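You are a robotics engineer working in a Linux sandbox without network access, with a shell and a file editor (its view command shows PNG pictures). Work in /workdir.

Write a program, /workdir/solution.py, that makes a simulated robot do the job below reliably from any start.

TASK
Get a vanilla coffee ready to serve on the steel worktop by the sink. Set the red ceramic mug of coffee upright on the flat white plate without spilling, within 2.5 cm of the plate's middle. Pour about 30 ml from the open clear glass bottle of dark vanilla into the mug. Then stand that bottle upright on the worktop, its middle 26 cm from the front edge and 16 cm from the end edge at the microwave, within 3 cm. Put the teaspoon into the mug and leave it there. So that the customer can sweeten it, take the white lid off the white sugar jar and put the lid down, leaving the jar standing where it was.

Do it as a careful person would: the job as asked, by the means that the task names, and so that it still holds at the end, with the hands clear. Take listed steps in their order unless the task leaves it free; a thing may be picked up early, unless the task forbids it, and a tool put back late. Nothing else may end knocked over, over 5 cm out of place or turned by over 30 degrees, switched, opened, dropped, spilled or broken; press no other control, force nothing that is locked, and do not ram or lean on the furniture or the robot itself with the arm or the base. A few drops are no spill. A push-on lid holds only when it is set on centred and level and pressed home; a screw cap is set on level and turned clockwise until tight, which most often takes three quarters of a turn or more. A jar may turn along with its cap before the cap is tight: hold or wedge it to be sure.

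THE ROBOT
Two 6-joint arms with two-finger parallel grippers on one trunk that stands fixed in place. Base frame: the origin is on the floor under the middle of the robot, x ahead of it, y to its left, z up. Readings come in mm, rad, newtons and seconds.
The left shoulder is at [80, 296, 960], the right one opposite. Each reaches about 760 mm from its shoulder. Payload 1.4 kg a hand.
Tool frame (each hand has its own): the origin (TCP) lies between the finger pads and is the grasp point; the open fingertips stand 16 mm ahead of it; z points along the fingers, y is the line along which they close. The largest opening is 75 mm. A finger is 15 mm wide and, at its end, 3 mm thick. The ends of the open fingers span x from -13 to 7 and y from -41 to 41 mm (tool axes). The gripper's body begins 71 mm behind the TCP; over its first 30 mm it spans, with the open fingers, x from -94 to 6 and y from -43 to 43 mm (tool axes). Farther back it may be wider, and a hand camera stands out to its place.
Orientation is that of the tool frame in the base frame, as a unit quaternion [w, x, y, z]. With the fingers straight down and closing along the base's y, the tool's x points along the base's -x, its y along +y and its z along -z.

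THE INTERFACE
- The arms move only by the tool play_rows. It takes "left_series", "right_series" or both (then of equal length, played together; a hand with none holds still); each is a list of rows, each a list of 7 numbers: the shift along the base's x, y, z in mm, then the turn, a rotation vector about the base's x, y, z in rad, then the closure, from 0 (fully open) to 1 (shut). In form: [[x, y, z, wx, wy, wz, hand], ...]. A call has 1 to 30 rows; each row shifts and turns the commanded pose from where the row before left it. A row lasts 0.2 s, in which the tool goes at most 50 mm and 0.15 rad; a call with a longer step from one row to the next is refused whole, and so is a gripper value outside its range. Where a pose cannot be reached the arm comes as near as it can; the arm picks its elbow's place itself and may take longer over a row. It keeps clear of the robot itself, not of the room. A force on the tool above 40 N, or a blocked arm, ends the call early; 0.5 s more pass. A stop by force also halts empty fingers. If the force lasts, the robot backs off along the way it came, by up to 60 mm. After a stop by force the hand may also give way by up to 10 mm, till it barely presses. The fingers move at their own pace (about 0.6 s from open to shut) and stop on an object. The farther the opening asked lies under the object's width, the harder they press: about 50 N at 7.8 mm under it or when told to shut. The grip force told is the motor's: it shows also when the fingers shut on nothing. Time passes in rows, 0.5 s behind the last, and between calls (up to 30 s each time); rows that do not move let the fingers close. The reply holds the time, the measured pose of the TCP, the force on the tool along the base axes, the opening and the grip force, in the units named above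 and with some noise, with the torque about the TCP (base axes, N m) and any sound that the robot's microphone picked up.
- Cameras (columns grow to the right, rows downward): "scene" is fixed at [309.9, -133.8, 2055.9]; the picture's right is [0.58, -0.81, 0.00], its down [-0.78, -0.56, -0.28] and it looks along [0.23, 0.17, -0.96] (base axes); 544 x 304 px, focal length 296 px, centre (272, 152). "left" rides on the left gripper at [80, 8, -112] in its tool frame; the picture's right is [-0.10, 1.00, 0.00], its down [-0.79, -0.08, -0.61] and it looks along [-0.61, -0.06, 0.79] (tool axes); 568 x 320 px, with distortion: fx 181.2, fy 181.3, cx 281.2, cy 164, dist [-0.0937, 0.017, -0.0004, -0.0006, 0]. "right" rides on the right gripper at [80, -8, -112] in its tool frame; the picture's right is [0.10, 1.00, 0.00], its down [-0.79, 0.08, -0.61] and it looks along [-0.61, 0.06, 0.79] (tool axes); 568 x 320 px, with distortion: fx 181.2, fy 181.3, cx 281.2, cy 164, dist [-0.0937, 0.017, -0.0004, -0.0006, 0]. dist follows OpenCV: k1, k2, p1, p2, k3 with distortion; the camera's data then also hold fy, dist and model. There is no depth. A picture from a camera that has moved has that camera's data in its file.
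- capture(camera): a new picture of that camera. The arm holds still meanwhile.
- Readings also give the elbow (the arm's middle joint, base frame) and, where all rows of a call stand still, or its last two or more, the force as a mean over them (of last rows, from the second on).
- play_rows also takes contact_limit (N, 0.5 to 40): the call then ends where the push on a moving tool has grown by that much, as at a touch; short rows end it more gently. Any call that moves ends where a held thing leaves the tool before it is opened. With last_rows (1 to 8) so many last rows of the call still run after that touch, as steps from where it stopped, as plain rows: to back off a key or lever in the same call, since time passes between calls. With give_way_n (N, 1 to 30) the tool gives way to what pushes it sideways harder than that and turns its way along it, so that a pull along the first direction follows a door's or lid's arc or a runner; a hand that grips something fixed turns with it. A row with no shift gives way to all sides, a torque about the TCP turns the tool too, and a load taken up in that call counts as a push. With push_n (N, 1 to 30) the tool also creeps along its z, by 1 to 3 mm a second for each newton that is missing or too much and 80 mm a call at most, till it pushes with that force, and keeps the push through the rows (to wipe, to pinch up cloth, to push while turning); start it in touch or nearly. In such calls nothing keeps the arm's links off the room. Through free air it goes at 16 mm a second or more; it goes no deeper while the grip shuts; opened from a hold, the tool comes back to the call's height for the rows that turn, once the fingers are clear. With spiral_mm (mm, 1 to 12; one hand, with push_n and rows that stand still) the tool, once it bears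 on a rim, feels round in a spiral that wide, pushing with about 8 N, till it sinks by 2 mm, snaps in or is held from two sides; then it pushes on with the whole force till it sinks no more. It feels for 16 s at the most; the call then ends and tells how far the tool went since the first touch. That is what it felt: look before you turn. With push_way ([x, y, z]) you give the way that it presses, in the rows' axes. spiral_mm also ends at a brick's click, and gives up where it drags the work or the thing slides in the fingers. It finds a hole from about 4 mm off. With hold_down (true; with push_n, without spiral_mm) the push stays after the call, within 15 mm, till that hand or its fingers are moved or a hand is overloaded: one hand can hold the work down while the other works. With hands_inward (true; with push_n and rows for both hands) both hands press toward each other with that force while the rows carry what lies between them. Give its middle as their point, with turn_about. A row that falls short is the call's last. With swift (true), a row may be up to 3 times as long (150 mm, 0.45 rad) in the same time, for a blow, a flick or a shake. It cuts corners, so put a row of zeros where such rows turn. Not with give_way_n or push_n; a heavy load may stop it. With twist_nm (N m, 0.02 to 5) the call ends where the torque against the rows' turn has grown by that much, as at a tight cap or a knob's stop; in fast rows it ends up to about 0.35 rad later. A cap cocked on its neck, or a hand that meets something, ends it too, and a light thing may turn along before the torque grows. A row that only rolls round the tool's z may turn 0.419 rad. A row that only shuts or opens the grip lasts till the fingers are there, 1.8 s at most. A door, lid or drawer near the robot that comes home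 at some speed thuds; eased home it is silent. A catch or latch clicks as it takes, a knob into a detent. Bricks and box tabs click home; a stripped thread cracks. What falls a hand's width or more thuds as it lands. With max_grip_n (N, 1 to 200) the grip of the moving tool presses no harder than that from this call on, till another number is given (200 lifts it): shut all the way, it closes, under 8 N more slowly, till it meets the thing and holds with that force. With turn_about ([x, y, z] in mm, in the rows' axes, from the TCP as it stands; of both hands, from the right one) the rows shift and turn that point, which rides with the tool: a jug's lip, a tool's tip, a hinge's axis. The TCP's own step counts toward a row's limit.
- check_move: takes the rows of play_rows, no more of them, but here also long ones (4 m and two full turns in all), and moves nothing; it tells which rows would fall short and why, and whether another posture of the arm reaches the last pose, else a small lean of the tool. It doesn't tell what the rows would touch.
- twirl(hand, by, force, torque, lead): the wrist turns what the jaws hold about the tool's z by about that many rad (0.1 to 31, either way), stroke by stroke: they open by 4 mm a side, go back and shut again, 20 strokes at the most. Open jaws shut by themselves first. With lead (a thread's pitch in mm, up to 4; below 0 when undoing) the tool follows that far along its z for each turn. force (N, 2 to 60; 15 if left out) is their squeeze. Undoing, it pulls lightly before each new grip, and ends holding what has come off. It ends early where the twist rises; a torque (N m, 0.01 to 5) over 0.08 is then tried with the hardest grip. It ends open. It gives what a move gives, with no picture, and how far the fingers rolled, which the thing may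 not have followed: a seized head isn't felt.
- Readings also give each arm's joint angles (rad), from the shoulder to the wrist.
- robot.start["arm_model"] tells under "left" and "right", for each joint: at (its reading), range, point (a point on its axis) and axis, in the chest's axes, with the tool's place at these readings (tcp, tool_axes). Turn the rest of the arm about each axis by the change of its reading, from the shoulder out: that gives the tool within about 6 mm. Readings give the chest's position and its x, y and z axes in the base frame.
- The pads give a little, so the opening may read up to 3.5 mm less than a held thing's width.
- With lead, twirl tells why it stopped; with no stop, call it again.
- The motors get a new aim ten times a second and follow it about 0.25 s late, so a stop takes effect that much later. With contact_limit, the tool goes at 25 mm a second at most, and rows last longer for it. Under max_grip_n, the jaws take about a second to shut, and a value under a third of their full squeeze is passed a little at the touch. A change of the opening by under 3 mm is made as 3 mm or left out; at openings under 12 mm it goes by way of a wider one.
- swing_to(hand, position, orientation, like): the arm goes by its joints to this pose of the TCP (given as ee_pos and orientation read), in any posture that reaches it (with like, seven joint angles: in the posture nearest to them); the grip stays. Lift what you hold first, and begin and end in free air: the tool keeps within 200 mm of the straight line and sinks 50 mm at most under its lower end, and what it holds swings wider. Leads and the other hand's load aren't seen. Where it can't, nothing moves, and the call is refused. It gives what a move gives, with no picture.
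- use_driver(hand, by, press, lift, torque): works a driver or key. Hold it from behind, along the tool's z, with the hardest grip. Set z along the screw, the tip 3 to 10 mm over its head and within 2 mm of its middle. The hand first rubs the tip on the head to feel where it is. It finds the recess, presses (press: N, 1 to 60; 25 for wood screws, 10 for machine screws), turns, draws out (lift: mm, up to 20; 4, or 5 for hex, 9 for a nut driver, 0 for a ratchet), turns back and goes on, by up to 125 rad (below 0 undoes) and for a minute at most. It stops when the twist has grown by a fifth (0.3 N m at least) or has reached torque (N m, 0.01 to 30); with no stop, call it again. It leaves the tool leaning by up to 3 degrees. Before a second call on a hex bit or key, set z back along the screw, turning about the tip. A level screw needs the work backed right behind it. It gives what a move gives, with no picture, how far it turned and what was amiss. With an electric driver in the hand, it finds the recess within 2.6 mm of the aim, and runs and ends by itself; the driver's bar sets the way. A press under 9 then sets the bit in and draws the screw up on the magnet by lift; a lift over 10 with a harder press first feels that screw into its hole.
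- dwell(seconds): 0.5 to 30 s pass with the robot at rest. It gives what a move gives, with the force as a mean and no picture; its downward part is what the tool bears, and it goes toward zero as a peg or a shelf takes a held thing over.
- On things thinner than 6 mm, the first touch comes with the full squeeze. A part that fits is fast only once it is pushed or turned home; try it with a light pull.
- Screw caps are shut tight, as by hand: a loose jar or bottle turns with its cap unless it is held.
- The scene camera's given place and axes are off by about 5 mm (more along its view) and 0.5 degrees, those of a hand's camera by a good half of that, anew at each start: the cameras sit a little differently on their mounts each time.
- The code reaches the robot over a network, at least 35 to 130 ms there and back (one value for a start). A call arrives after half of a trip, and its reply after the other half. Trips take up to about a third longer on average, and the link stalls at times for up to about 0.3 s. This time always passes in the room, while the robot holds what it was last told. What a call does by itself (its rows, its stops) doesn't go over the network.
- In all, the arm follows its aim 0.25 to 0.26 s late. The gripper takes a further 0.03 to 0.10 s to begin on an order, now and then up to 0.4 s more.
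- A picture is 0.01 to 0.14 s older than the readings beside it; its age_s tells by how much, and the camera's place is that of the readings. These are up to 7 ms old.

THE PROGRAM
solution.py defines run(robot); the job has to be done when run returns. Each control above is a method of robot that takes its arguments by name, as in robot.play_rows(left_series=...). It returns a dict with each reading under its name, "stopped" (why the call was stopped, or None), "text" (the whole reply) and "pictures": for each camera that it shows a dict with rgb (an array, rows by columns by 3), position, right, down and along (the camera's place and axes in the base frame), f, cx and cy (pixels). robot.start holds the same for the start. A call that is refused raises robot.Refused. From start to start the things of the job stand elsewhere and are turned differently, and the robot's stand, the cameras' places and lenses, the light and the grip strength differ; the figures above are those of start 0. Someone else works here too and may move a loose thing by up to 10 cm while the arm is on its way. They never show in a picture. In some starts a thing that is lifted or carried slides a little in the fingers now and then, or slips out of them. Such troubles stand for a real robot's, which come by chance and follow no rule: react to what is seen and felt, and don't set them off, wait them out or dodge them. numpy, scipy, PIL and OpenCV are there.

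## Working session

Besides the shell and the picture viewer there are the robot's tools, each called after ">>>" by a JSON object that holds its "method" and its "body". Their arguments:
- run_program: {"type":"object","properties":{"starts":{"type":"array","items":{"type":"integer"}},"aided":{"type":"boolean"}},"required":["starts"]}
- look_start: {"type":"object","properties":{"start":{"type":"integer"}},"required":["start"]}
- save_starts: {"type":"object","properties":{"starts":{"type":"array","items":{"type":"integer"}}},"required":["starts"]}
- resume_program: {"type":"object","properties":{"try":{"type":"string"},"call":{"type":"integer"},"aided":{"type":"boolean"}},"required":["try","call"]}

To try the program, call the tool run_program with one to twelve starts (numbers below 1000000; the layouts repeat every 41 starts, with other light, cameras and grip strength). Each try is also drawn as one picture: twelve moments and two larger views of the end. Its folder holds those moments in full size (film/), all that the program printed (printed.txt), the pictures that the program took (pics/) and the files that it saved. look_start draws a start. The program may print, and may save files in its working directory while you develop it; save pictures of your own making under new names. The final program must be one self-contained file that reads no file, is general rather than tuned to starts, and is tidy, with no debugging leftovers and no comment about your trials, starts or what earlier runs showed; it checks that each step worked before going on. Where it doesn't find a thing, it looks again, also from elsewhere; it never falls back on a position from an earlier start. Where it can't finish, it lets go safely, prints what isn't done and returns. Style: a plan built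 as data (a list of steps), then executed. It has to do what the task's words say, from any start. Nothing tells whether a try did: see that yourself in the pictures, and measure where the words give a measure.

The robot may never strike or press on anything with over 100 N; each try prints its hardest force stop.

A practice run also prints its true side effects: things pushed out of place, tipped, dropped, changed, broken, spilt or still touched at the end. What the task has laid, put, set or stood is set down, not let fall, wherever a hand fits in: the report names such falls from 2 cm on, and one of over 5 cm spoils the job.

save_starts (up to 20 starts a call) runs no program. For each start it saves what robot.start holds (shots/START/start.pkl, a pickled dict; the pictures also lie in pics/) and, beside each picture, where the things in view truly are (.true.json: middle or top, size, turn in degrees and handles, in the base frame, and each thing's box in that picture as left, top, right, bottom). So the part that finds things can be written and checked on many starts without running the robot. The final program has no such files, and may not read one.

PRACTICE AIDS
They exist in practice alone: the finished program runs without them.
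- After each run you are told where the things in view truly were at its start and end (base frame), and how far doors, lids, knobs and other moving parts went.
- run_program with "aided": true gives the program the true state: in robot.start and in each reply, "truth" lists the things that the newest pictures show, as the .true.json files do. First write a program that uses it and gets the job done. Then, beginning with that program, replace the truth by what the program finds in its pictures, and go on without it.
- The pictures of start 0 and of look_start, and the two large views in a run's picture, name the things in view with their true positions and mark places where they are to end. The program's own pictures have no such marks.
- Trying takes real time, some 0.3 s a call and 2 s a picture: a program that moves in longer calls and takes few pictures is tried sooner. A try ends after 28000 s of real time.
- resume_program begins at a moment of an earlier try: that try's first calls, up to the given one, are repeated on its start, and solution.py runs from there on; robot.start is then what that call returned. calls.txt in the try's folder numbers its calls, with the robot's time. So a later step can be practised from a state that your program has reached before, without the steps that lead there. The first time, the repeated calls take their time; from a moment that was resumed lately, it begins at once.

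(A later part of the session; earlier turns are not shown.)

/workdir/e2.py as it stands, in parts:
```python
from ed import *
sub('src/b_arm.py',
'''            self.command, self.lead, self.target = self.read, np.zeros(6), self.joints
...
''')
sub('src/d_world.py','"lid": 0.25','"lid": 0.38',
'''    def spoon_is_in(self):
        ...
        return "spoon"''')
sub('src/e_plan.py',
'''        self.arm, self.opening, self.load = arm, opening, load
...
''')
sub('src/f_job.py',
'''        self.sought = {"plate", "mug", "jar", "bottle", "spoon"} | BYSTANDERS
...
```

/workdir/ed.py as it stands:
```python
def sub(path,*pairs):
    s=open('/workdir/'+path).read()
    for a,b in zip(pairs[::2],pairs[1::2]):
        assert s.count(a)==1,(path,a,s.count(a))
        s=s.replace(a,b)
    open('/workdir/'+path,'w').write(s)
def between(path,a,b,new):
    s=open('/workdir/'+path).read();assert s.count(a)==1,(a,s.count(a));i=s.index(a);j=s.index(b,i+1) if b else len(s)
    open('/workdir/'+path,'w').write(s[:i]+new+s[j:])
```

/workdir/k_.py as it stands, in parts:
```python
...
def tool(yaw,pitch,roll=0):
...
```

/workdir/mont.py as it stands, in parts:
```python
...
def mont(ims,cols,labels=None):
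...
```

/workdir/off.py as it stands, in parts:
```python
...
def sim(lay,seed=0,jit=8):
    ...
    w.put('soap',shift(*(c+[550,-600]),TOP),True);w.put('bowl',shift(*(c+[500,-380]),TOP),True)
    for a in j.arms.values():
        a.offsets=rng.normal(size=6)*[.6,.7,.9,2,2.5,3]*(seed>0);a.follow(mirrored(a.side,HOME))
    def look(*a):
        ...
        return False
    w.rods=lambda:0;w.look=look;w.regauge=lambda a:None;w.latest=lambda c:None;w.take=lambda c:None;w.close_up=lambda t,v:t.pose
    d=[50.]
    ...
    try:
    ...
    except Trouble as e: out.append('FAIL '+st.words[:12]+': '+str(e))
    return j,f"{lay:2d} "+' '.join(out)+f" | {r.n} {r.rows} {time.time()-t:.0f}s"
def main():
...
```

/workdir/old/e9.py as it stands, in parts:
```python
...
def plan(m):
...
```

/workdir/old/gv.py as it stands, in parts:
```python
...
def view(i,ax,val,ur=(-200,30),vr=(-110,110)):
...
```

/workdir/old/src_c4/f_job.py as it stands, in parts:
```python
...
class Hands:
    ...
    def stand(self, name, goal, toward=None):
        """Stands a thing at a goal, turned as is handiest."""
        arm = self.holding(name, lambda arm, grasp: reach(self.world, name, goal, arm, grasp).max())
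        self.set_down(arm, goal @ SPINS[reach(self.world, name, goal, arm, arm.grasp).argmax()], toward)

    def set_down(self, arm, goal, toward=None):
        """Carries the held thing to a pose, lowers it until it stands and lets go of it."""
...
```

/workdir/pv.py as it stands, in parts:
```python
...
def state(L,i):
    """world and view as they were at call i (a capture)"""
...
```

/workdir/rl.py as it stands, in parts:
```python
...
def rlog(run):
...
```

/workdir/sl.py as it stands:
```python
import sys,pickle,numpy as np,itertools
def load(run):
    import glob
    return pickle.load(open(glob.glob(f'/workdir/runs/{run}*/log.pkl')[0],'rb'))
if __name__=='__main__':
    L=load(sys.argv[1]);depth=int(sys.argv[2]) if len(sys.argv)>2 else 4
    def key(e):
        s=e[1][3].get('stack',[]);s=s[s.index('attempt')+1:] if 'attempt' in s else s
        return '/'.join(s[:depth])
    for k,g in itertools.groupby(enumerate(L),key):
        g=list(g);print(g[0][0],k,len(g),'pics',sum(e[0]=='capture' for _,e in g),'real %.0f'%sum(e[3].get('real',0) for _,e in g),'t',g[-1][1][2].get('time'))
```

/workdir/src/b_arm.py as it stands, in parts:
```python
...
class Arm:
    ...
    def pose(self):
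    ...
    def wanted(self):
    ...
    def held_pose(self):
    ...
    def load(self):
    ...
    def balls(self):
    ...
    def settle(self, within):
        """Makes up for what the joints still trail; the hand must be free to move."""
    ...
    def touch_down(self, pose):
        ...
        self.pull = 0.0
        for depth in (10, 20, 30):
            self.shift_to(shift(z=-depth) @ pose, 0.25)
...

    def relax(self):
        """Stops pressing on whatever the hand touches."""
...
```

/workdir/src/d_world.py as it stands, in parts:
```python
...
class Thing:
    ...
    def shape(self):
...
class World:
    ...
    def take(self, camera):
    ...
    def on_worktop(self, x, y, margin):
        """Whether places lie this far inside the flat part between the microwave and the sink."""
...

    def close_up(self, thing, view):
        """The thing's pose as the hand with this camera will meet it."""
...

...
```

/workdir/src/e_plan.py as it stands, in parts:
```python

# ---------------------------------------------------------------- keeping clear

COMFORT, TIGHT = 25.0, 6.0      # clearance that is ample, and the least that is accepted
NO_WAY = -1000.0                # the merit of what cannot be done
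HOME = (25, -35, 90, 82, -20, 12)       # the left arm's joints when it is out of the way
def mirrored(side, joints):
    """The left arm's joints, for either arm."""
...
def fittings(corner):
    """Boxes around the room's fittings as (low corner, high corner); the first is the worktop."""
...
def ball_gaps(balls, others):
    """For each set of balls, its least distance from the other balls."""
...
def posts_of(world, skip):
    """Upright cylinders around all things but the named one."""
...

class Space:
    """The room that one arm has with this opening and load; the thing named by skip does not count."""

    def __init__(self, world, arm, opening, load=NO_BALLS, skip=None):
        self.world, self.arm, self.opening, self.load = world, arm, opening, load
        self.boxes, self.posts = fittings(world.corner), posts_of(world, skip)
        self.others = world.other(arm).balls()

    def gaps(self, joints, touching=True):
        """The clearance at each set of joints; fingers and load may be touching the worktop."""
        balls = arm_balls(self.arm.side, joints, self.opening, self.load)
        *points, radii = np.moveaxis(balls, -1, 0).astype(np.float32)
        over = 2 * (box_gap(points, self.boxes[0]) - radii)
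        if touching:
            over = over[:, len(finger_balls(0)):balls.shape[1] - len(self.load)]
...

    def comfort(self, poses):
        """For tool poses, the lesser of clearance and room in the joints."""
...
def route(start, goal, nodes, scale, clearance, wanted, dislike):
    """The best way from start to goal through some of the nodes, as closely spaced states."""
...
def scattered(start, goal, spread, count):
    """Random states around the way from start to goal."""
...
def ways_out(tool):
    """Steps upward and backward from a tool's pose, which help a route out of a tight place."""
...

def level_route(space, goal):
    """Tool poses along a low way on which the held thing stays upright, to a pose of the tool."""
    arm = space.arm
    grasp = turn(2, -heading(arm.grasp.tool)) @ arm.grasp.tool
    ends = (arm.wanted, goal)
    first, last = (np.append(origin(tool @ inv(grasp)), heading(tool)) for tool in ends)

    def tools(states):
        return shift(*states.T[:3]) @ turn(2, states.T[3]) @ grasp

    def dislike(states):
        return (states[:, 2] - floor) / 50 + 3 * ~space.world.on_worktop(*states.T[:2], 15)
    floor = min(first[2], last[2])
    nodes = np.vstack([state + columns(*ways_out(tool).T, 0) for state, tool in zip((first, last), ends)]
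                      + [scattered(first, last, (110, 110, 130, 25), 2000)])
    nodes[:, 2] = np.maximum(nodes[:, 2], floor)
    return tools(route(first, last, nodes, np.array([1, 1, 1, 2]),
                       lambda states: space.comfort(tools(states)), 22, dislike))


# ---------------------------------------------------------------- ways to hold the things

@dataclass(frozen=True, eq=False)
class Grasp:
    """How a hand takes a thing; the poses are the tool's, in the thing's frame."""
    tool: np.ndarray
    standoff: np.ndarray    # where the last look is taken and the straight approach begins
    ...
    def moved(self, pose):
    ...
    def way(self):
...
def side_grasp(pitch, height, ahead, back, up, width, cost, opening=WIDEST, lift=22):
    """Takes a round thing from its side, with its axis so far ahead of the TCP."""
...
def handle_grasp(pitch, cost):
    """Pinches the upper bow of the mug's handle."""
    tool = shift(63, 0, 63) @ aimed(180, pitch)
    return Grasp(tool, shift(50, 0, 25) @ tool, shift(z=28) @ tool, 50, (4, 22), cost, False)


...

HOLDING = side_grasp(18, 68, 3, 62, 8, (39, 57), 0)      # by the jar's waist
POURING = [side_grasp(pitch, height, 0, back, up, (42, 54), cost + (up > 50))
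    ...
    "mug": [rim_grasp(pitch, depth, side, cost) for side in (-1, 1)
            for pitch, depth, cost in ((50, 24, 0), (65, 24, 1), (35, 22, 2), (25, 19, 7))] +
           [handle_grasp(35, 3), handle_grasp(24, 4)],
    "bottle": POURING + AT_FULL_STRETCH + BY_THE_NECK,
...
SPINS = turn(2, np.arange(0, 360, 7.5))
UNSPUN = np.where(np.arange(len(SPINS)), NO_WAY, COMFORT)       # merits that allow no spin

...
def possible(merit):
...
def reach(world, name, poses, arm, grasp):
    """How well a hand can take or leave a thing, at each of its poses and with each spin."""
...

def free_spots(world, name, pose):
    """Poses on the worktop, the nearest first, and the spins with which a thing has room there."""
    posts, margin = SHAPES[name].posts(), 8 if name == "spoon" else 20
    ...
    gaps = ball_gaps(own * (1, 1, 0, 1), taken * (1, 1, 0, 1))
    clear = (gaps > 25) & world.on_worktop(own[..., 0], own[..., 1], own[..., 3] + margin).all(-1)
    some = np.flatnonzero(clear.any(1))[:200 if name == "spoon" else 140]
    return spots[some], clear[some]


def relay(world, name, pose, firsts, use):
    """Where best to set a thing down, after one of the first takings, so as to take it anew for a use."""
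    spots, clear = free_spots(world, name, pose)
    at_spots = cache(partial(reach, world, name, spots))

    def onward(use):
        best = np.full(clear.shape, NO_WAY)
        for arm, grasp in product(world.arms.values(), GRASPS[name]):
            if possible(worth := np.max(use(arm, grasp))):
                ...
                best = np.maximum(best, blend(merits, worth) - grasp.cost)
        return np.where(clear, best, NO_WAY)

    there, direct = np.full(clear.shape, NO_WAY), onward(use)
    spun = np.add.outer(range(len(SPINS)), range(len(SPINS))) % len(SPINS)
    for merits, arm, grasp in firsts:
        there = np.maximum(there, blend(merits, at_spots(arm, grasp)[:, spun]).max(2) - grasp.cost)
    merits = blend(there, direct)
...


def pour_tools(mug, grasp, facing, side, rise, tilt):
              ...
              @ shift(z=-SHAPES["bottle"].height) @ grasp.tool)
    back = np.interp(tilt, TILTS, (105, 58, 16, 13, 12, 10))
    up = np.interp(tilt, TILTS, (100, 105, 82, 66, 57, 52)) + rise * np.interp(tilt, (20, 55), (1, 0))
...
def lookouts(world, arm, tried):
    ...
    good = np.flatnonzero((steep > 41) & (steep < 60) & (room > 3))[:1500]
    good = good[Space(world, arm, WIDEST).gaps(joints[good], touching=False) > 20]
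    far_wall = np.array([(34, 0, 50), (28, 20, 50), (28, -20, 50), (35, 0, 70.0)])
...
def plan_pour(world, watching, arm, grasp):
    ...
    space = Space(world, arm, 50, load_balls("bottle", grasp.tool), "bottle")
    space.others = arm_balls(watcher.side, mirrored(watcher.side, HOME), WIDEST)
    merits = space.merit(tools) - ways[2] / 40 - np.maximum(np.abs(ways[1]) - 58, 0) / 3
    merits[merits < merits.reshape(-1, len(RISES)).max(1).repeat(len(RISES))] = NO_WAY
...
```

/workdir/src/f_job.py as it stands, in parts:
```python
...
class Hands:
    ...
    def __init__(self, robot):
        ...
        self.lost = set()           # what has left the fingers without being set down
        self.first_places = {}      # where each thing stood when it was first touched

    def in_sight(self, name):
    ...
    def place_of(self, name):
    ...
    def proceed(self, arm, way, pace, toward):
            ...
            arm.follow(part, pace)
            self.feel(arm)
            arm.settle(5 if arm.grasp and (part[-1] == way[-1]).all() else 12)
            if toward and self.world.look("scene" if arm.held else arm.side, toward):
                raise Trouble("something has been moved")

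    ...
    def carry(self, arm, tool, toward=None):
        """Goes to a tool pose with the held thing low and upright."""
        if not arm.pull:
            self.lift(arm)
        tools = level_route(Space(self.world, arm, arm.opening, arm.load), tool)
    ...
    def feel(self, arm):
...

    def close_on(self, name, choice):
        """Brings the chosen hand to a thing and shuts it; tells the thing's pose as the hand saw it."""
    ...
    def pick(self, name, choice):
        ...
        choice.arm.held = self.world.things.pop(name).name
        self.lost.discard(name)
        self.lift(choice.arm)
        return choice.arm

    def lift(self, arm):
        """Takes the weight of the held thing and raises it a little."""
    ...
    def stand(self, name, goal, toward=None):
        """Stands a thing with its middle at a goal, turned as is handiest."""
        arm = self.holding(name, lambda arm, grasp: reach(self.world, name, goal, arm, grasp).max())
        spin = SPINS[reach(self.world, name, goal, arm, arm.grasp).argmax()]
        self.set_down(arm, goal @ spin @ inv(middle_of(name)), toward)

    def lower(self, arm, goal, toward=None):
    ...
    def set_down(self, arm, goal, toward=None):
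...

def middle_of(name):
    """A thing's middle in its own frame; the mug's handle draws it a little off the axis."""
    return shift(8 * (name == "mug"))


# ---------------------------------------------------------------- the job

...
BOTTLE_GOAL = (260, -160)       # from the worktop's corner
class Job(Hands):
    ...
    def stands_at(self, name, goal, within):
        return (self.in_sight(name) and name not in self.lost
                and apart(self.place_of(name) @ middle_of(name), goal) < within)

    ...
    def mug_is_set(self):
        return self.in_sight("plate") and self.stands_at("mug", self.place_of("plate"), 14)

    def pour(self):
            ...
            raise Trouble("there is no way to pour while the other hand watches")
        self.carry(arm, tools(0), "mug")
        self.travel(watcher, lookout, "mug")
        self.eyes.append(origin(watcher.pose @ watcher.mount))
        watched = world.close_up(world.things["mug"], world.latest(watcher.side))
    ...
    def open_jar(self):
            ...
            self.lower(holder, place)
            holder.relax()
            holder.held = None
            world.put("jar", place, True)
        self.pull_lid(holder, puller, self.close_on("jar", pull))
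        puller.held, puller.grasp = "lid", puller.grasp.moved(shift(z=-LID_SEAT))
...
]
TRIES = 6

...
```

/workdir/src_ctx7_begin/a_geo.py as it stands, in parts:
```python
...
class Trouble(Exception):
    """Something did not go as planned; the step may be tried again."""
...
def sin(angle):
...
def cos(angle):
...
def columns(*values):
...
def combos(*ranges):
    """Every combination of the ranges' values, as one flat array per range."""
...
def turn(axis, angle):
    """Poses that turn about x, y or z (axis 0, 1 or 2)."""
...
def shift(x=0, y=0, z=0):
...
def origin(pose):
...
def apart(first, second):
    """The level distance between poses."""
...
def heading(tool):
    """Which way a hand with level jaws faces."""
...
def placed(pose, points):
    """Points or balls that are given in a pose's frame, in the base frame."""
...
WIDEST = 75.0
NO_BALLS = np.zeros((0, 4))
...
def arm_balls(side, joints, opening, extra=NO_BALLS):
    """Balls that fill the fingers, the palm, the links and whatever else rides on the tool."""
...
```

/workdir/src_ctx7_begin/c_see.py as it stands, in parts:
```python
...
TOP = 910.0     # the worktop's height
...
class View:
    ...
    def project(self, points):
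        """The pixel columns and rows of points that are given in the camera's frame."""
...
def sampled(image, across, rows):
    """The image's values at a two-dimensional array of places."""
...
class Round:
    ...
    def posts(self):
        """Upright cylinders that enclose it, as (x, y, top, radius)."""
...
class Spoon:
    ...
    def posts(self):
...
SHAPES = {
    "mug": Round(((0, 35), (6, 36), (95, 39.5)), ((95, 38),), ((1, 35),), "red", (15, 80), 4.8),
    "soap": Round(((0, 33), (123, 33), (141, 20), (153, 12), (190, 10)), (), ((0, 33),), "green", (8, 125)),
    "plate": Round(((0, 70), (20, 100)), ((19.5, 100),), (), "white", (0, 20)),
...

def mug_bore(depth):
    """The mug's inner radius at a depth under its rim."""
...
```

```bash
cd /workdir && python tr.py 020_start72 197 227 | grep -v look | grep -v travel;python tr.py 020_start72 251 256;  python pv.py 020_start72 2 1.4 219 211 228 250
```

```text
197 pick/close_o/shift_t r 6 P [397.  34. 953.] miss [ 0. -1.  0.] [-0.  0.  0.] cmd-P [-1.  0.  4.] op 30.4 F [4. 2. 0.] pull 0.0 
198 pick/close_o/touch_d/shift_t r 6 P [400.  34. 921.] miss [ 1. -1. -2.] [-0.  0. -0.] cmd-P [ 0. -1. -3.] op 30.4 F [1. 2. 2.] pull 0.0 
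199 pick/close_o/touch_d/shift_t r 3 P [399.  34. 920.] miss [ 0. -2.  8.] [ 0. -0. -0.] cmd-P [  0.  -1. -14.] op 30.4 F [2. 3. 7.] pull 0.0 
200 pick/close_o/grip r 2 P [399.  35. 921.] miss [ 0. -1.  8.] [ 0. -0. -0.] cmd-P [  0.  -2. -14.] op 6.8 F [1. 2. 5.] pull 0.0 
201 pick/lift/shift_t r 6 P [400.  34. 952.] miss [ 1. -1.  3.] [ 0. -0.  0.] cmd-P [ 2. -1.  5.] op 6.8 F [-1. -2. -3.] pull 0.2 
202 set_dow/lower/carry/proceed r 18 P [386.   1. 950.] miss [-7.  4. -6.] [ -1.   0. -38.] cmd-P [-0. -2.  6.] op 6.8 F [3. 4. 0.] pull 0.2 
203 set_dow/lower/carry/proceed r 18 P [393.  -2. 952.] miss [ 0.  0. -3.] [-0.  1. -0.] cmd-P [ 0. -1.  0.] op 6.8 F [-4. -2. -3.] pull 0.2 
204 set_dow/lower/touch_d/shift_t r 6 P [392.  -3. 926.] miss [-1. -1. -2.] [-0.  0.  0.] cmd-P [ 1. -0.  6.] op 6.8 F [4. 3. 0.] pull 0.2 
205 set_dow/lower/touch_d/shift_t r 4 P [393.  -2. 921.] miss [0. 1. 4.] [ 0. -0.  0.] cmd-P [ 0. -3. -6.] op 6.8 F [4. 3. 5.] pull 0.0 
206 set_dow/lower/touch_d/shift_t r 3 P [393.  -2. 920.] miss [-0.  1. 13.] [ 1. -0.  0.] cmd-P [  0.  -3. -19.] op 6.8 F [ 4.  4. 10.] pull 0.0 
207 set_dow/let_go/relax r 3 P [392.  -2. 922.] miss [-1. -0.  2.] [ 0.  0. -0.] cmd-P [2. 0. 5.] op 6.8 F [-1.  0. -1.] pull 0.0 
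208 set_dow/let_go/grip r 2 P [395.  -2. 923.] miss [2. 0. 3.] [ 0. -0. -0.] cmd-P [-1. -0.  5.] op 29.9 F [ 0.  0. -1.] pull 0.0 
209 set_dow/let_go/shift_t r 8 P [394.  -7. 981.] miss [-0.  1. -1.] [-0.  0. -0.] cmd-P [ 1. -1. -2.] op 29.9 F [-6. -3. -2.] pull 0.0 
220 pick/close_o/shift_t l 5 P [397. -20. 958.] miss [-0. -0.  2.] [ 0. -0. -0.] cmd-P [0. 1. 4.] op 30.4 F [ 2. -2.  0.] pull 0.0 
221 pick/close_o/touch_d/shift_t l 6 P [397. -23. 928.] miss [-1. -1.  1.] [-0. -0. -0.] cmd-P [-1. -0. -1.] op 30.4 F [ 1. -0.  1.] pull 0.0 
222 pick/close_o/touch_d/shift_t l 3 P [397. -22. 926.] miss [-1. -0.  9.] [-0. -0. -0.] cmd-P [ -1.  -1. -10.] op 30.4 F [ 5. -3.  8.] pull 0.0 
223 pick/close_o/grip l 2 P [397. -27. 933.] miss [-1. -5. 16.] [-2. -1. -0.] cmd-P [ -1.   4. -17.] op 1.0 F [ 0. -0.  6.] pull 0.0 
224 park/let_go/relax l 3 P [395. -27. 934.] miss [-2. -0.  2.] [-0.  0. -0.] cmd-P [ 0. -2.  6.] op 1.0 F [-1.  2. -3.] pull 0.0 
225 park/let_go/grip l 2 P [396. -27. 934.] miss [-1.  0.  2.] [-0.  0.  0.] cmd-P [ 0. -2.  6.] op 29.9 F [ 2. -1. -0.] pull 0.0 
226 park/let_go/shift_t l 8 P [395. -18. 988.] miss [ 1.  1. -5.] [0. 0. 0.] cmd-P [-0. -1.  2.] op 29.9 F [-4.  3. -3.] pull 0.0 
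251 pick/close_o/shift_t l 5 P [427. -30. 953.] miss [-0.  0. -1.] [ 0. -0. -0.] cmd-P [0. 0. 1.] op 29.9 F [ 3. -3.  1.] pull 0.0 
252 pick/close_o/touch_d/shift_t l 6 P [428. -34. 925.] miss [ 0.  0. -1.] [ 0.  0. -0.] cmd-P [-2. -1. -6.] op 29.9 F [0. 1. 3.] pull 0.0 
253 pick/close_o/touch_d/shift_t l 3 P [428. -34. 925.] miss [0. 0. 9.] [-0. -0. -0.] cmd-P [ -2.  -1. -16.] op 29.9 F [ 5. -1.  8.] pull 0.0 
254 pick/close_o/grip l 2 P [426. -37. 925.] miss [-2. -3.  9.] [-1.  0. -0.] cmd-P [ -0.   2. -16.] op 6.8 F [1. 0. 5.] pull 0.0 
255 pick/lift/shift_t l 6 P [428. -35. 951.] miss [ 1.  1. -2.] [0. 0. 0.] cmd-P [-0. -2. 12.] op 6.8 F [-6.  4. -4.] pull 0.2 
```

View /workdir/v/a.png

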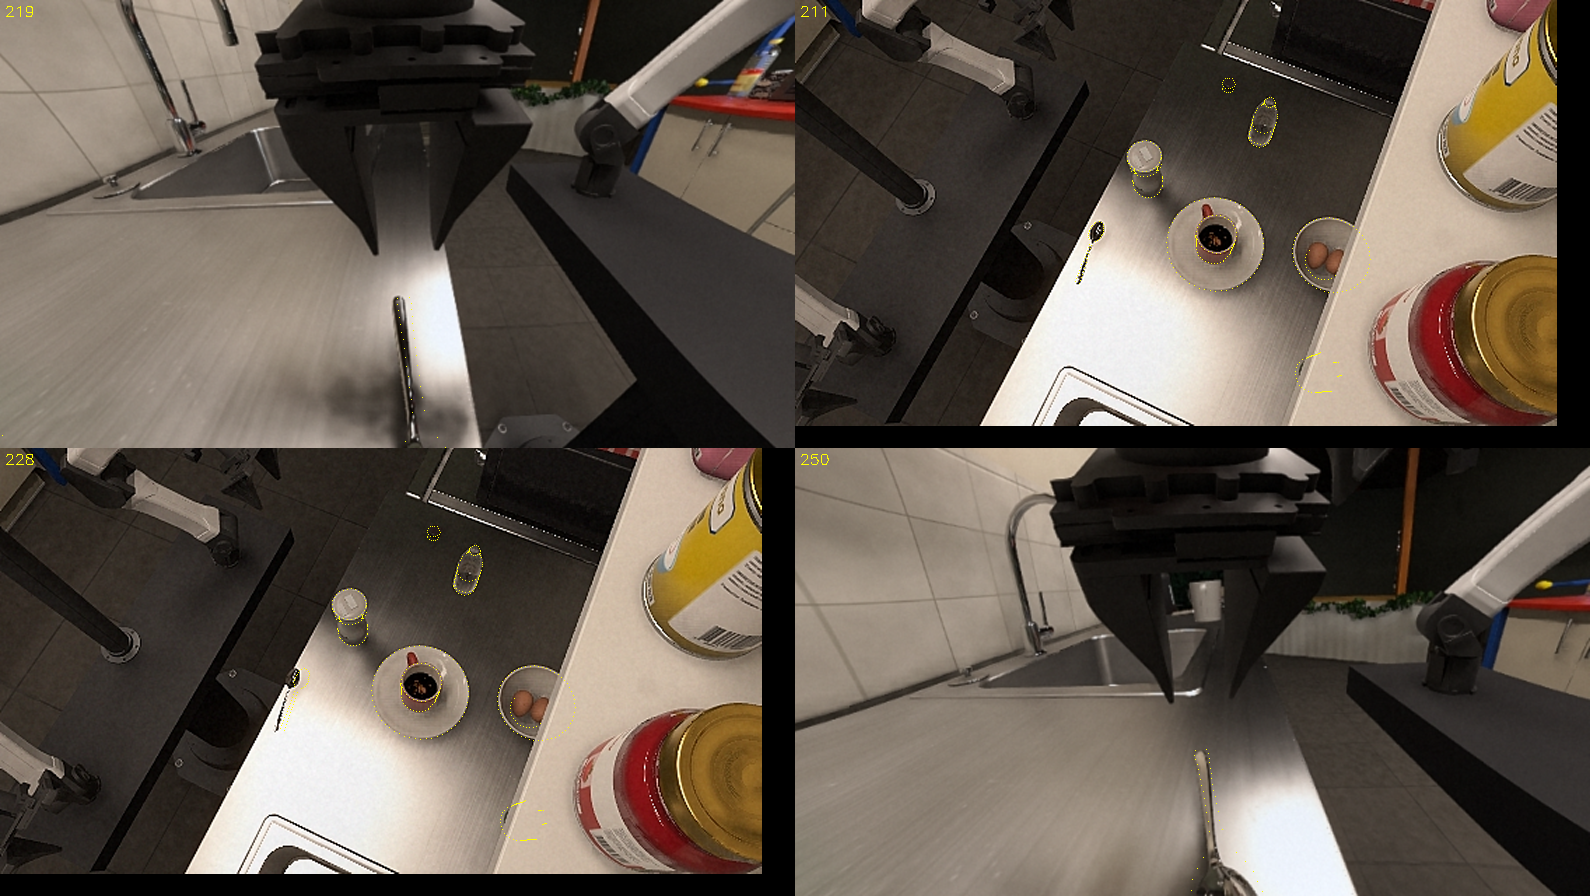

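```bash
cd /workdir && cat > t31.py <<'EOF'
"""label match for bottle slides"""
from pv import *
import os
def unrolled(view,pose,H,A):
    height,angle=np.meshgrid(H,A,indexing='ij')
    wall=columns(-24.5*cos(angle),24.5*sin(angle),height)
    return np.log(sampled(view.rgb,*view.project(placed(inv(view.pose)@pose,wall))).mean(2)+20)
def hp(a): return a-cv2.GaussianBlur(a,(0,0),5)
ims=[];labs=[]
for run in sorted(os.listdir('runs')):
    if run[:3]<sys.argv[1]: continue
    L=rlog(run);ref=None;out=[]
    for i,(n,kw,o,t) in enumerate(L):
        if n!='capture' or kw['camera']=='scene' or 'arms' not in t: continue
        d=t['arms'][kw['camera']]
        if 'close_on' in t['stack'] and 'pour' in t['stack']: last=getattr(sys,'l',{});last[kw['camera']]=i;sys.l=last;ref=None
        if d['held']!='bottle' or d['grasp'][2,3]>90: continue
        w,v=state(L,i);a=w.arms[kw['camera']];sp=turn(2,heading(a.grasp.tool))
        if ref is None:
            w0,v0=state(L,sys.l[kw['camera']]);p0=w0.close_up(w0.things['bottle'],v0)
            ref=unrolled(v0,p0@sp,np.arange(-20,91.),np.arange(-56,57,2.));out.append('| ref %d'%sys.l[kw['camera']]);ims.append(ref);labs.append(run[9:])
        now=unrolled(v,a.held_pose@sp,np.arange(-20,91.),np.arange(-56,57,2.))
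        m=cv2.matchTemplate(hp(now),hp(ref)[55:96,10:-10],cv2.TM_CCOEFF_NORMED);r,c=np.unravel_index(m.argmax(),m.shape)
        pr=m.max(1);pr[max(r-5,0):r+6]=-1
        out.append('%d: %d (%.2f/%.2f)'%(i,55-r,m.max(),pr.max()))
        if len(out)%3==2: ims.append(now);labs.append(i)
    print(run,*out)
ims=[cv2.cvtColor(cv2.resize(np.clip((x[::-1]-3.2)*110,0,255).astype(np.uint8),None,fx=1.6,fy=1.6),cv2.COLOR_GRAY2BGR) for x in ims]
cv2.imwrite('v/a.png',mont(ims,16,labs))
EOF
python t31.py 019
```

```text
019_start109 | ref 80 90: 1 (0.58/0.27) 94: 0 (0.45/0.29) 98: 1 (0.43/0.31) 102: 1 (0.43/0.31) 106: 0 (0.45/0.31) 113: 0 (0.43/0.32) 117: 0 (0.46/0.31) 121: 1 (0.43/0.31) 128: 0 (0.47/0.31) 132: 0 (0.47/0.31) 136: 0 (0.47/0.31) 140: 0 (0.43/0.31) 147: 0 (0.47/0.31) 151: 0 (0.47/0.31) 200: 0 (0.43/0.32)
019_start111 | ref 112 121: 20 (0.49/0.43) | ref 136 149: 20 (0.27/0.26) 153: 20 (0.28/0.26) 157: 20 (0.27/0.25) 201: -2 (0.25/0.25)
019_start112 | ref 74 81: 1 (0.66/0.34) 85: 1 (0.68/0.35) 89: -1 (0.63/0.21) 140: 19 (0.52/0.26)
019_start116 | ref 53 62: 3 (0.69/0.33) 66: 2 (0.51/0.44) 70: 2 (0.50/0.34) 122: 21 (0.59/0.28)
019_start124 | ref 52 118: 21 (0.55/0.46)
019_start132 | ref 71 78: 7 (0.68/0.56) 82: 25 (0.36/0.31) 86: 6 (0.69/0.59) 91: 6 (0.66/0.61) 94: 6 (0.69/0.59) 98: 6 (0.64/0.49) 107: 18 (0.41/0.31) 110: 17 (0.42/0.31) 122: 6 (0.38/0.33) 164: 21 (0.44/0.37)
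019_start86 | ref 109 117: -15 (0.38/0.31) 121: -15 (0.27/0.25) 125: -15 (0.27/0.25) 129: -15 (0.25/0.25) 133: -15 (0.25/0.25) 175: 29 (0.31/0.27)
019_start92 | ref 76 106: 33 (0.22/0.21) 163: 5 (0.43/0.35)
020_start12 | ref 51 65: 41 (0.51/0.19) 69: 41 (0.52/0.21) 72: 41 (0.51/0.21) 76: 41 (0.45/0.21) 86: 38 (0.45/0.18) 90: 40 (0.48/0.18) | ref 122 143: 30 (0.41/0.30) 147: 31 (0.42/0.31) 151: 30 (0.40/0.30) 178: 30 (0.44/0.29)
020_start157 | ref 51 60: 3 (0.60/0.27) 64: 3 (0.65/0.40) 68: 4 (0.53/0.35) 111: 22 (0.54/0.21)
020_start33 | ref 68 125: 8 (0.50/0.46)
020_start49 | ref 172 179: 5 (0.86/0.54) 182: 11 (0.71/0.43) 186: 11 (0.87/0.54) 230: 30 (0.67/0.61) 234: 29 (0.68/0.61) 275: 26 (0.66/0.59) 280: 29 (0.66/0.61) 325: 24 (0.63/0.45) 330: 25 (0.60/0.49) 373: 26 (0.63/0.54)
020_start5 | ref 51 59: 5 (0.42/0.23) 63: 6 (0.38/0.23) 67: 6 (0.32/0.21) 71: 5 (0.31/0.22) 75: 5 (0.33/0.22) 79: 5 (0.35/0.22) 115: 6 (0.35/0.20)
020_start66 | ref 74 128: 19 (0.49/0.34)
020_start72 | ref 74 129: 17 (0.53/0.29) 145: 17 (0.55/0.35) 179: 20 (0.64/0.33)
020_start78 | ref 75 82: 3 (0.59/0.32) 85: 3 (0.59/0.32) 88: 4 (0.58/0.31) 91: 4 (0.59/0.32) 94: 5 (0.60/0.32) 97: 6 (0.58/0.32)
```

View /workdir/v/a.png

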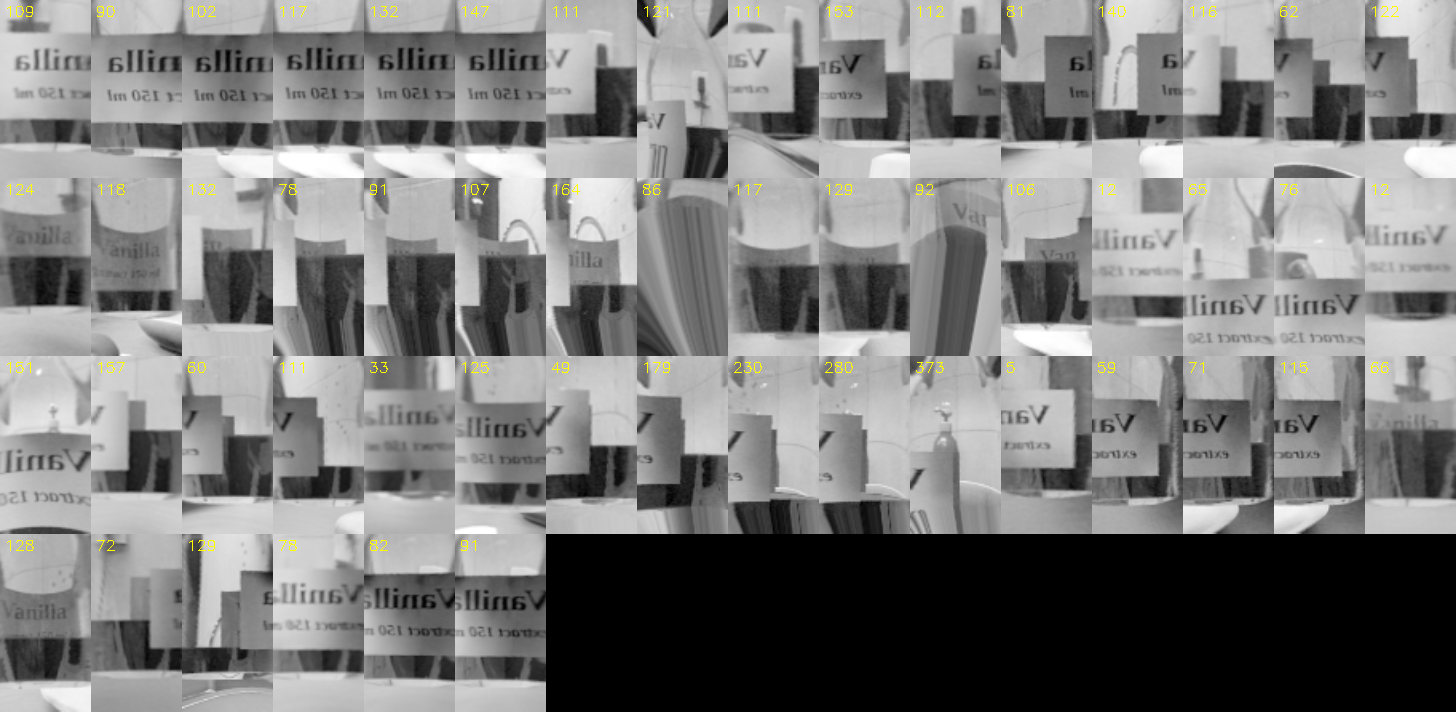

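```bash
cd /workdir && cat > e3.py <<'EOF'
from ed import *
sub('src/b_arm.py','for depth in (10, 20, 30):','for depth in range(10, 60, 10):')
sub('src/c_see.py','''def mug_bore(depth):''','''def bottle_wall(view, pose):
    """The fine pattern on the bottle's wall toward -x, in rows of 1 mm from 20 mm under its foot."""
    angle, height = np.meshgrid(np.arange(124, 237, 2), np.arange(-20, 86))
    points = placed(inv(view.pose) @ pose, columns(24.5 * cos(angle), 24.5 * sin(angle), height))
    light = np.log(sampled(view.rgb, *view.project(points)).mean(2) + 20)
    return light - cv2.GaussianBlur(light, (0, 0), 5)


def slide_between(before, after):
    """By how many mm the label and the liquid lie lower in one such pattern than in another."""
    fits = cv2.matchTemplate(after, before[50:96, 10:-10], cv2.TM_CCOEFF_NORMED).max(1)
    slides = 50 - np.arange(len(fits))
    return slides[np.argmax(fits - np.abs(slides) / 500)]


def mug_bore(depth):''')
sub('src/d_world.py','''    def close_up(self, thing, view):''','''    def held_wall(self, arm):
        """The pattern that the held bottle shows to the hand's own camera."""
        return bottle_wall(self.take(arm.side), arm.held_pose @ turn(2, heading(arm.grasp.tool)))

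    def close_up(self, thing, view):''')
between('src/e_plan.py','class Space:','    def gaps(','''class Space:
    """The room that one arm has with this opening and load.

    In planning a thing's handling, skip names it: it does not count, and an idle arm is at home.
    """

    def __init__(self, world, arm, opening, load=NO_BALLS, skip=None):
        self.world, self.arm, self.opening, self.load = world, arm, opening, load
        self.boxes, self.posts = fittings(world.corner), posts_of(world, skip)
        other = world.other(arm)
        idle = skip and other.held in (None, skip)
        self.others = arm_balls(other.side, mirrored(other.side, HOME), WIDEST) if idle else other.balls()

''')
between('src/e_plan.py','def level_route(','# ------','''def level_route(space, goal):
    """Tool poses along a low way on which the held thing stays upright, to a pose of the tool."""
    arm, radius = space.arm, SHAPES[space.arm.held].radius
    grasp = turn(2, -heading(arm.grasp.tool)) @ arm.grasp.tool
    ends = (arm.wanted, goal)
    first, last = (np.append(origin(tool @ inv(grasp)), heading(tool)) for tool in ends)
    floor = min(first[2], last[2])

    def tools(states):
        return shift(*states.T[:3]) @ turn(2, states.T[3]) @ grasp

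    def clearance(states):
        """It counts as tight wherever the thing would not land on bare worktop if it slipped."""
        x, y = states.T[:2]
        bare = ball_gaps(columns(x, y, 0, radius)[:, None], space.posts * (1, 1, 0, 1))
        bare = bare * space.world.on_worktop(x, y, radius + 5)
        return np.minimum(space.comfort(tools(states)), np.maximum(bare, TIGHT + 4.5))

    nodes = np.vstack([state + columns(*ways_out(tool).T, 0) for state, tool in zip((first, last), ends)]
                      + [scattered(first, last, (120, 120, 130, 25), 2000)])
    nodes[:, 2] = np.maximum(nodes[:, 2], floor)
    return tools(route(first, last, nodes, np.array([1, 1, 1, 2]), clearance, 22,
                       lambda states: (states[:, 2] - floor) / 50))


''')
sub('src/e_plan.py',
'''    """Pinches the upper bow of the mug's handle."""''','''    """Pinches the upper bow of the mug's handle; the mug may sag, so it is carried higher."""''',
'''shift(50, 0, 25) @ tool, shift(z=28) @ tool''','''shift(50, 0, 25) @ tool, shift(z=50) @ tool''',
'''[handle_grasp(35, 3), handle_grasp(24, 4)]''','''[handle_grasp(24, 18)]''',
'''(25, 19, 7))]''','''(25, 20, 6))]''',
'''side_grasp(18, 68, 3, 62, 8, (39, 57), 0)''','''side_grasp(18, 69, 3, 62, 8, (39, 63), 0)''',
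'''UNSPUN = ''','''SPUN = np.add.outer(range(len(SPINS)), range(len(SPINS))) % len(SPINS)      # two spins in a row
UNSPUN = ''',
'''    spun = np.add.outer(range(len(SPINS)), range(len(SPINS))) % len(SPINS)
''','',
'''at_spots(arm, grasp)[:, spun]''','''at_spots(arm, grasp)[:, SPUN]''',
'''def free_spots(world, name, pose):
    """Poses on the worktop, the nearest first, and the spins with which a thing has room there."""''',
'''def miss_of(name, poses, goal):
    """How far poses leave a thing from a goal; the mug's middle counts with and without its handle."""
    return np.maximum(apart(poses, goal), apart(poses @ shift(19 * (name == "mug")), goal))


def standings(world, name, goal, arm, grasp):
    """The merits of poses at or near a goal, for each spin of the grasp, and those poses."""
    x, y = combos(*[(-14, -7, 0, 7, 14)] * 2)
    poses = goal @ shift(x, y)[:, None] @ SPINS
    excess = miss_of(name, poses, goal) - miss_of(name, poses, goal).min()
    near = excess.min(1) < 7.5
    merits = reach(world, name, poses[near, 0], arm, grasp)[:, SPUN].swapaxes(0, 1)
    merits = np.where(excess[near] < 7.5, merits - 0.7 * excess[near], NO_WAY)
    return merits.reshape(len(SPINS), -1), poses[near].reshape(-1, 4, 4)


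def free_spots(world, name, pose):
    """Poses on the worktop, the nearest first, and by spin a toll for how cramped a thing is there."""''',
'''    clear = (gaps > 25) & world.on_worktop(own[..., 0], own[..., 1], own[..., 3] + margin).all(-1)
    some = np.flatnonzero(clear.any(1))[:200 if name == "spoon" else 140]
    return spots[some], clear[some]
''','''    inside, well_inside = (world.on_worktop(own[..., 0], own[..., 1], own[..., 3] + least).all(-1)
                           for least in (margin, 35))
    tolls = np.where((gaps > 25) & inside, 3 * ~well_inside + np.maximum(45 - gaps, 0) / 10, -NO_WAY)
    some = np.flatnonzero(possible(-tolls).any(1))[:200 if name == "spoon" else 140]
    return spots[some], tolls[some]
''',
'''    spots, clear = free_spots(world, name, pose)
''','''    spots, tolls = free_spots(world, name, pose)
''',
'''        best = np.full(clear.shape, NO_WAY)
''','''        best = np.full(tolls.shape, NO_WAY)
''',
'''        return np.where(clear, best, NO_WAY)

    there, direct = np.full(clear.shape, NO_WAY), onward(use)''','''        return best - tolls

    there, direct = np.full(tolls.shape, NO_WAY), onward(use)''',
'''(105, 58, 16, 13, 12, 10)''','''(132, 62, 16, 13, 12, 10)''',
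'''    good = good[Space(world, arm, WIDEST).gaps(''','''    good = good[Space(world, arm, WIDEST, skip="bottle").gaps(''',
'''    space.others = arm_balls(watcher.side, mirrored(watcher.side, HOME), WIDEST)
''','')
sub('src/f_job.py',
'''            self.feel(arm)
            arm.settle(5 if arm.grasp and (part[-1] == way[-1]).all() else 12)
''','''            self.steady(arm, 5 if arm.grasp and (part[-1] == way[-1]).all() else 10)
''',
'''        if not arm.pull:
            self.lift(arm)''','''        if not arm.pull or arm.held_pose[2, 3] < TOP + 12:
            self.lift(arm)''',
'''    def close_on(self, name, choice):''','''    def steady(self, arm, within):
        """Lets the hand come to rest; what it holds has to be there still, and to hang free."""
        self.feel(arm)
        arm.settle(within)
        if arm.held and arm.held_pose[2, 3] < TOP + 70 and arm.pose[2, 3] > arm.wanted[2, 3] + within + 1:
            arm.relax()
            self.note_slide(arm, arm.held_pose[2, 3] - TOP)

    def note_slide(self, arm, slide):
        """Allows for how far the held thing has slid down; more than a little calls for a new plan."""
        if abs(slide) > 8:
            arm.grasp = arm.grasp.moved(shift(z=slide))
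            raise Trouble(f"the {arm.held} has slid in the fingers")

    def close_on(self, name, choice):''',
'''        self.lost.discard(name)
''','''        self.lost.discard(name)
        if name == "bottle":
            self.wall = self.world.held_wall(choice.arm)
''',
'''        self.first_places = {}''','''        self.wall = None            # how the bottle looked from the hand that took it
        self.first_places = {}''',
'''        self.feel(arm)
        arm.settle(8)

    def holding''','''        self.steady(arm, 8)

    def holding''',
'''        """Stands a thing with its middle at a goal, turned as is handiest."""
        arm = self.holding(name, lambda arm, grasp: reach(self.world, name, goal, arm, grasp).max())
        spin = SPINS[reach(self.world, name, goal, arm, arm.grasp).argmax()]
        self.set_down(arm, goal @ spin @ inv(middle_of(name)), toward)
''','''        """Stands a thing at a goal, turned as is handiest."""
        arm = self.holding(name, lambda *how: standings(self.world, name, goal, *how)[0].max(1))
        merits, poses = standings(self.world, name, goal, arm, arm.grasp)
        self.set_down(arm, poses[merits[0].argmax()], toward)
''',
'''def middle_of(name):
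    """A thing's middle in its own frame; the mug's handle draws it a little off the axis."""
    return shift(8 * (name == "mug"))


''','',
'''        return (self.in_sight(name) and name not in self.lost
                and apart(self.place_of(name) @ middle_of(name), goal) < within)''',
'''        return self.in_sight(name) and name not in self.lost and miss_of(name, self.place_of(name), goal) < within''',
'''self.place_of("plate"), 14)''','''self.place_of("plate"), 21)''',
'''        self.carry(arm, tools(0), "mug")
''','''        self.carry(arm, tools(0), "mug")
        self.note_slide(arm, slide_between(self.wall, world.held_wall(arm)))
''',
'''            holder.relax()
            holder.held = None
''','''            holder.relax()
            self.note_slide(holder, holder.held_pose[2, 3] - TOP - 4)
            holder.held = None
''',
'TRIES = 6','TRIES = 9')
sub('off.py','w.rods=lambda:0;','w.rods=lambda:0;w.held_wall=lambda a:0;dv.slide_between=lambda a,b:0;')
EOF
python e3.py && bash build.sh && bash offall.sh 1
```

```text
Still running in the background as job /tmp/bash_jobs.1000/f4f27bd458a6 (pid 7287).
```

```bash
cd /workdir && cat /tmp/o1.txt /tmp/o2.txt
```

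```text
 0 mugL35:21 botL22:16 spoR70:23 spoL70:14 jarR18:16 jarL50:16 | 110 842 30s
 1 mugR50:25 botL22:17 botL45:22 spoR70:17 jarR18:7 jarL50:7 | 119 896 36s
 2 mugR50:25 botL22:16 spoR80:6 jarR18:7 jarL50:7 | 107 894 35s
 3 mugR35:20 botL17:14 spoR90:12 jarR18:6 jarL50:6 | 109 928 21s
 4 mugR25:19 mugL25:16 botL17:12 spoL42:19 spoR55:21 spoR90:8 jarL18:-0 jarR42:-0 | 152 1294 31s
 5 mugR35:21 botR22:9 botL22:22 spoR70:17 jarR18:7 jarL50:7 | 120 979 34s
 6 mugR35:23 botL17:21 botR22:17 spoR70:13 jarR18:15 jarL42:15 | 110 898 33s
 7 mugR50:25 botR22:21 spoR70:17 jarR18:9 jarL50:9 | 108 886 39s
 8 mugL25:18 mugL50:24 mugL24:-6 botL17:9 spoL55:21 spoL90:9 jarL18:-1 jarR42:-1 | 153 1270 25s
 9 mugR35:23 botL3:7 botL17:14 spoR90:24 spoR70:16 jarR18:6 jarL50:6 | 139 1116 55s
10 mugR35:23 botL3:10 botR22:17 spoR90:10 jarR18:16 jarL50:16 | 111 976 34s
11 mugR35:23 botL22:19 spoR90:11 jarR18:7 jarL50:7 | 105 822 14s
12 mugR35:23 botR22:17 botL30:21 spoR70:16 jarR18:6 jarL50:6 | 121 969 26s
13 mugR35:23 botL22:12 spoR70:12 jarR18:15 jarL42:15 | 93 707 16s
14 mugR50:25 botL22:16 spoR70:16 jarR18:7 jarL50:7 | 107 848 24s
15 mugR35:23 botL22:20 spoL55:22 spoL70:17 jarR18:7 jarL50:7 | 124 995 23s
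16 mugR50:24 botL17:17 spoR55:20 spoR70:16 jarL18:17 jarR50:17 | 110 815 21s
17 mugR25:19 botR22:17 spoR70:16 jarL18:17 jarR50:17 | 98 838 17s
18 mugR35:21 botL22:22 spoR42:19 spoR70:17 jarR18:17 jarL50:17 | 111 871 19s
19 mugR35:23 botL13:10 spoL55:22 spoR70:16 jarR18:13 jarL50:13 | 110 846 28s
20 mugR50:25 botL17:11 spoR90:11 jarR18:9 jarL50:9 | 109 901 10s
21 mugR35:23 botL17:14 spoR70:16 jarL18:17 jarR50:17 | 95 710 20s
22 mugR50:25 botL17:13 spoR70:16 jarR18:12 jarL50:12 | 96 787 37s
23 mugR35:23 botR17:13 spoR70:16 jarL18:8 jarR50:8 | 109 952 28s
24 mugR50:25 botL22:22 spoR70:17 jarR18:8 jarL50:8 | 108 840 26s
25 mugR50:25 botL3:4 botR22:18 spoR70:8 jarL18:17 jarR50:17 | 110 899 28s
26 mugR50:25 botL28:16 spoR70:17 jarR18:14 jarL50:14 | 96 771 26s
27 mugR35:23 botL3:-1 botR22:16 spoR70:16 jarL18:17 jarR50:17 | 113 971 50s
28 mugR50:25 botL22:22 spoR90:12 jarR18:7 jarL50:7 | 105 846 24s
29 mugR25:17 botL22:24 botR17:10 botL22:25 spoR70:23 spoR90:12 jarR18:15 jarL42:15 | 140 1122 65s
30 mugR35:23 botR-6:7 botR22:14 botL30:19 spoR70:16 jarL18:6 jarR50:6 | 136 1129 57s
31 mugR35:23 mugL35:23 botL17:7 spoR70:23 spoL70:15 jarR18:11 jarL42:11 | 126 1029 25s
32 mugR35:23 botL10:11 spoR80:24 spoR70:16 jarR18:16 jarL42:16 | 109 822 12s
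33 mugR50:25 botL10:5 spoR70:16 jarR18:7 jarL50:7 | 107 853 14s
34 mugR50:25 botL22:7 botL45:22 spoR70:17 jarR18:1 jarL42:1 | 124 1053 38s
35 mugR35:23 botL17:20 spoR90:23 spoR70:16 jarR18:7 jarL50:7 | 122 958 28s
36 mugR50:25 botL22:16 spoR70:16 jarL18:15 jarR42:15 | 97 815 21s
37 mugR25:19 botL3:7 botR22:13 spoR70:23 spoR90:12 jarL18:12 jarR42:12 | 125 1049 30s
38 mugL35:23 botL10:9 spoL42:19 spoL70:16 jarR18:15 jarL42:15 | 111 885 21s
39 mugR50:24 botL22:17 spoR80:8 jarR18:16 jarL50:16 | 94 729 11s
40 mugR35:23 botL22:16 spoR70:16 jarR18:17 jarL50:17 | 93 682 17s
```

```bash
cd /workdir && python - <<'EOF'
from ed import *
sub('off.py','''    for a in j.arms.values():
        a.offsets=rng''','''    tag=''
    if seed>=100:
        for _ in range(int(seed//100)):
            n=rng.choice(['plate','mug','jar','bottle','spoon']);t=w.things[n]
            for k in range(500):
                an=rng.uniform(0,360);p=shift(*(rng.uniform(50,100)*np.array([cos(an),sin(an)])))@t.pose
                own=placed(p,np.vstack([t.shape.posts(),HANDLE_POSTS]) if n=='mug' else t.shape.posts())
                oth=np.vstack([placed(x.pose,x.shape.posts()) for x in w.things.values() if x is not t]+([placed(w.things['mug'].pose,HANDLE_POSTS)] if n!='mug' else [])+([[(*(c+BOTTLE_GOAL),0,25)]] if n!='bottle' else []))
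                if ball_gaps(own*(1,1,0,1),oth*(1,1,0,1))>15 and w.on_worktop(own[:,0],own[:,1],own[:,3]).all() and min(norm(origin(p)[:2]-(80,s*296)) for s in(-1,1))<(680 if n=='plate' else 750):
                    t.pose=p;tag+=f'[{n}{origin(p)[:2].round()}]';break
    for a in j.arms.values():
        a.offsets=rng''','''f"{lay:2d} "+''','''f"{lay:2d} "+tag+''')
EOF
export OMP_NUM_THREADS=1 OPENBLAS_NUM_THREADS=1; (nohup nice python off.py 100 $(seq 0 40) > /tmp/o100.txt 2>&1;nohup nice python off.py 201 $(seq 0 40) > /tmp/o201.txt 2>&1; nohup nice python off.py 302 $(seq 0 40) > /tmp/o302.txt 2>&1 ) > /dev/null 2>&1 &
echo started
```

```text
started
```

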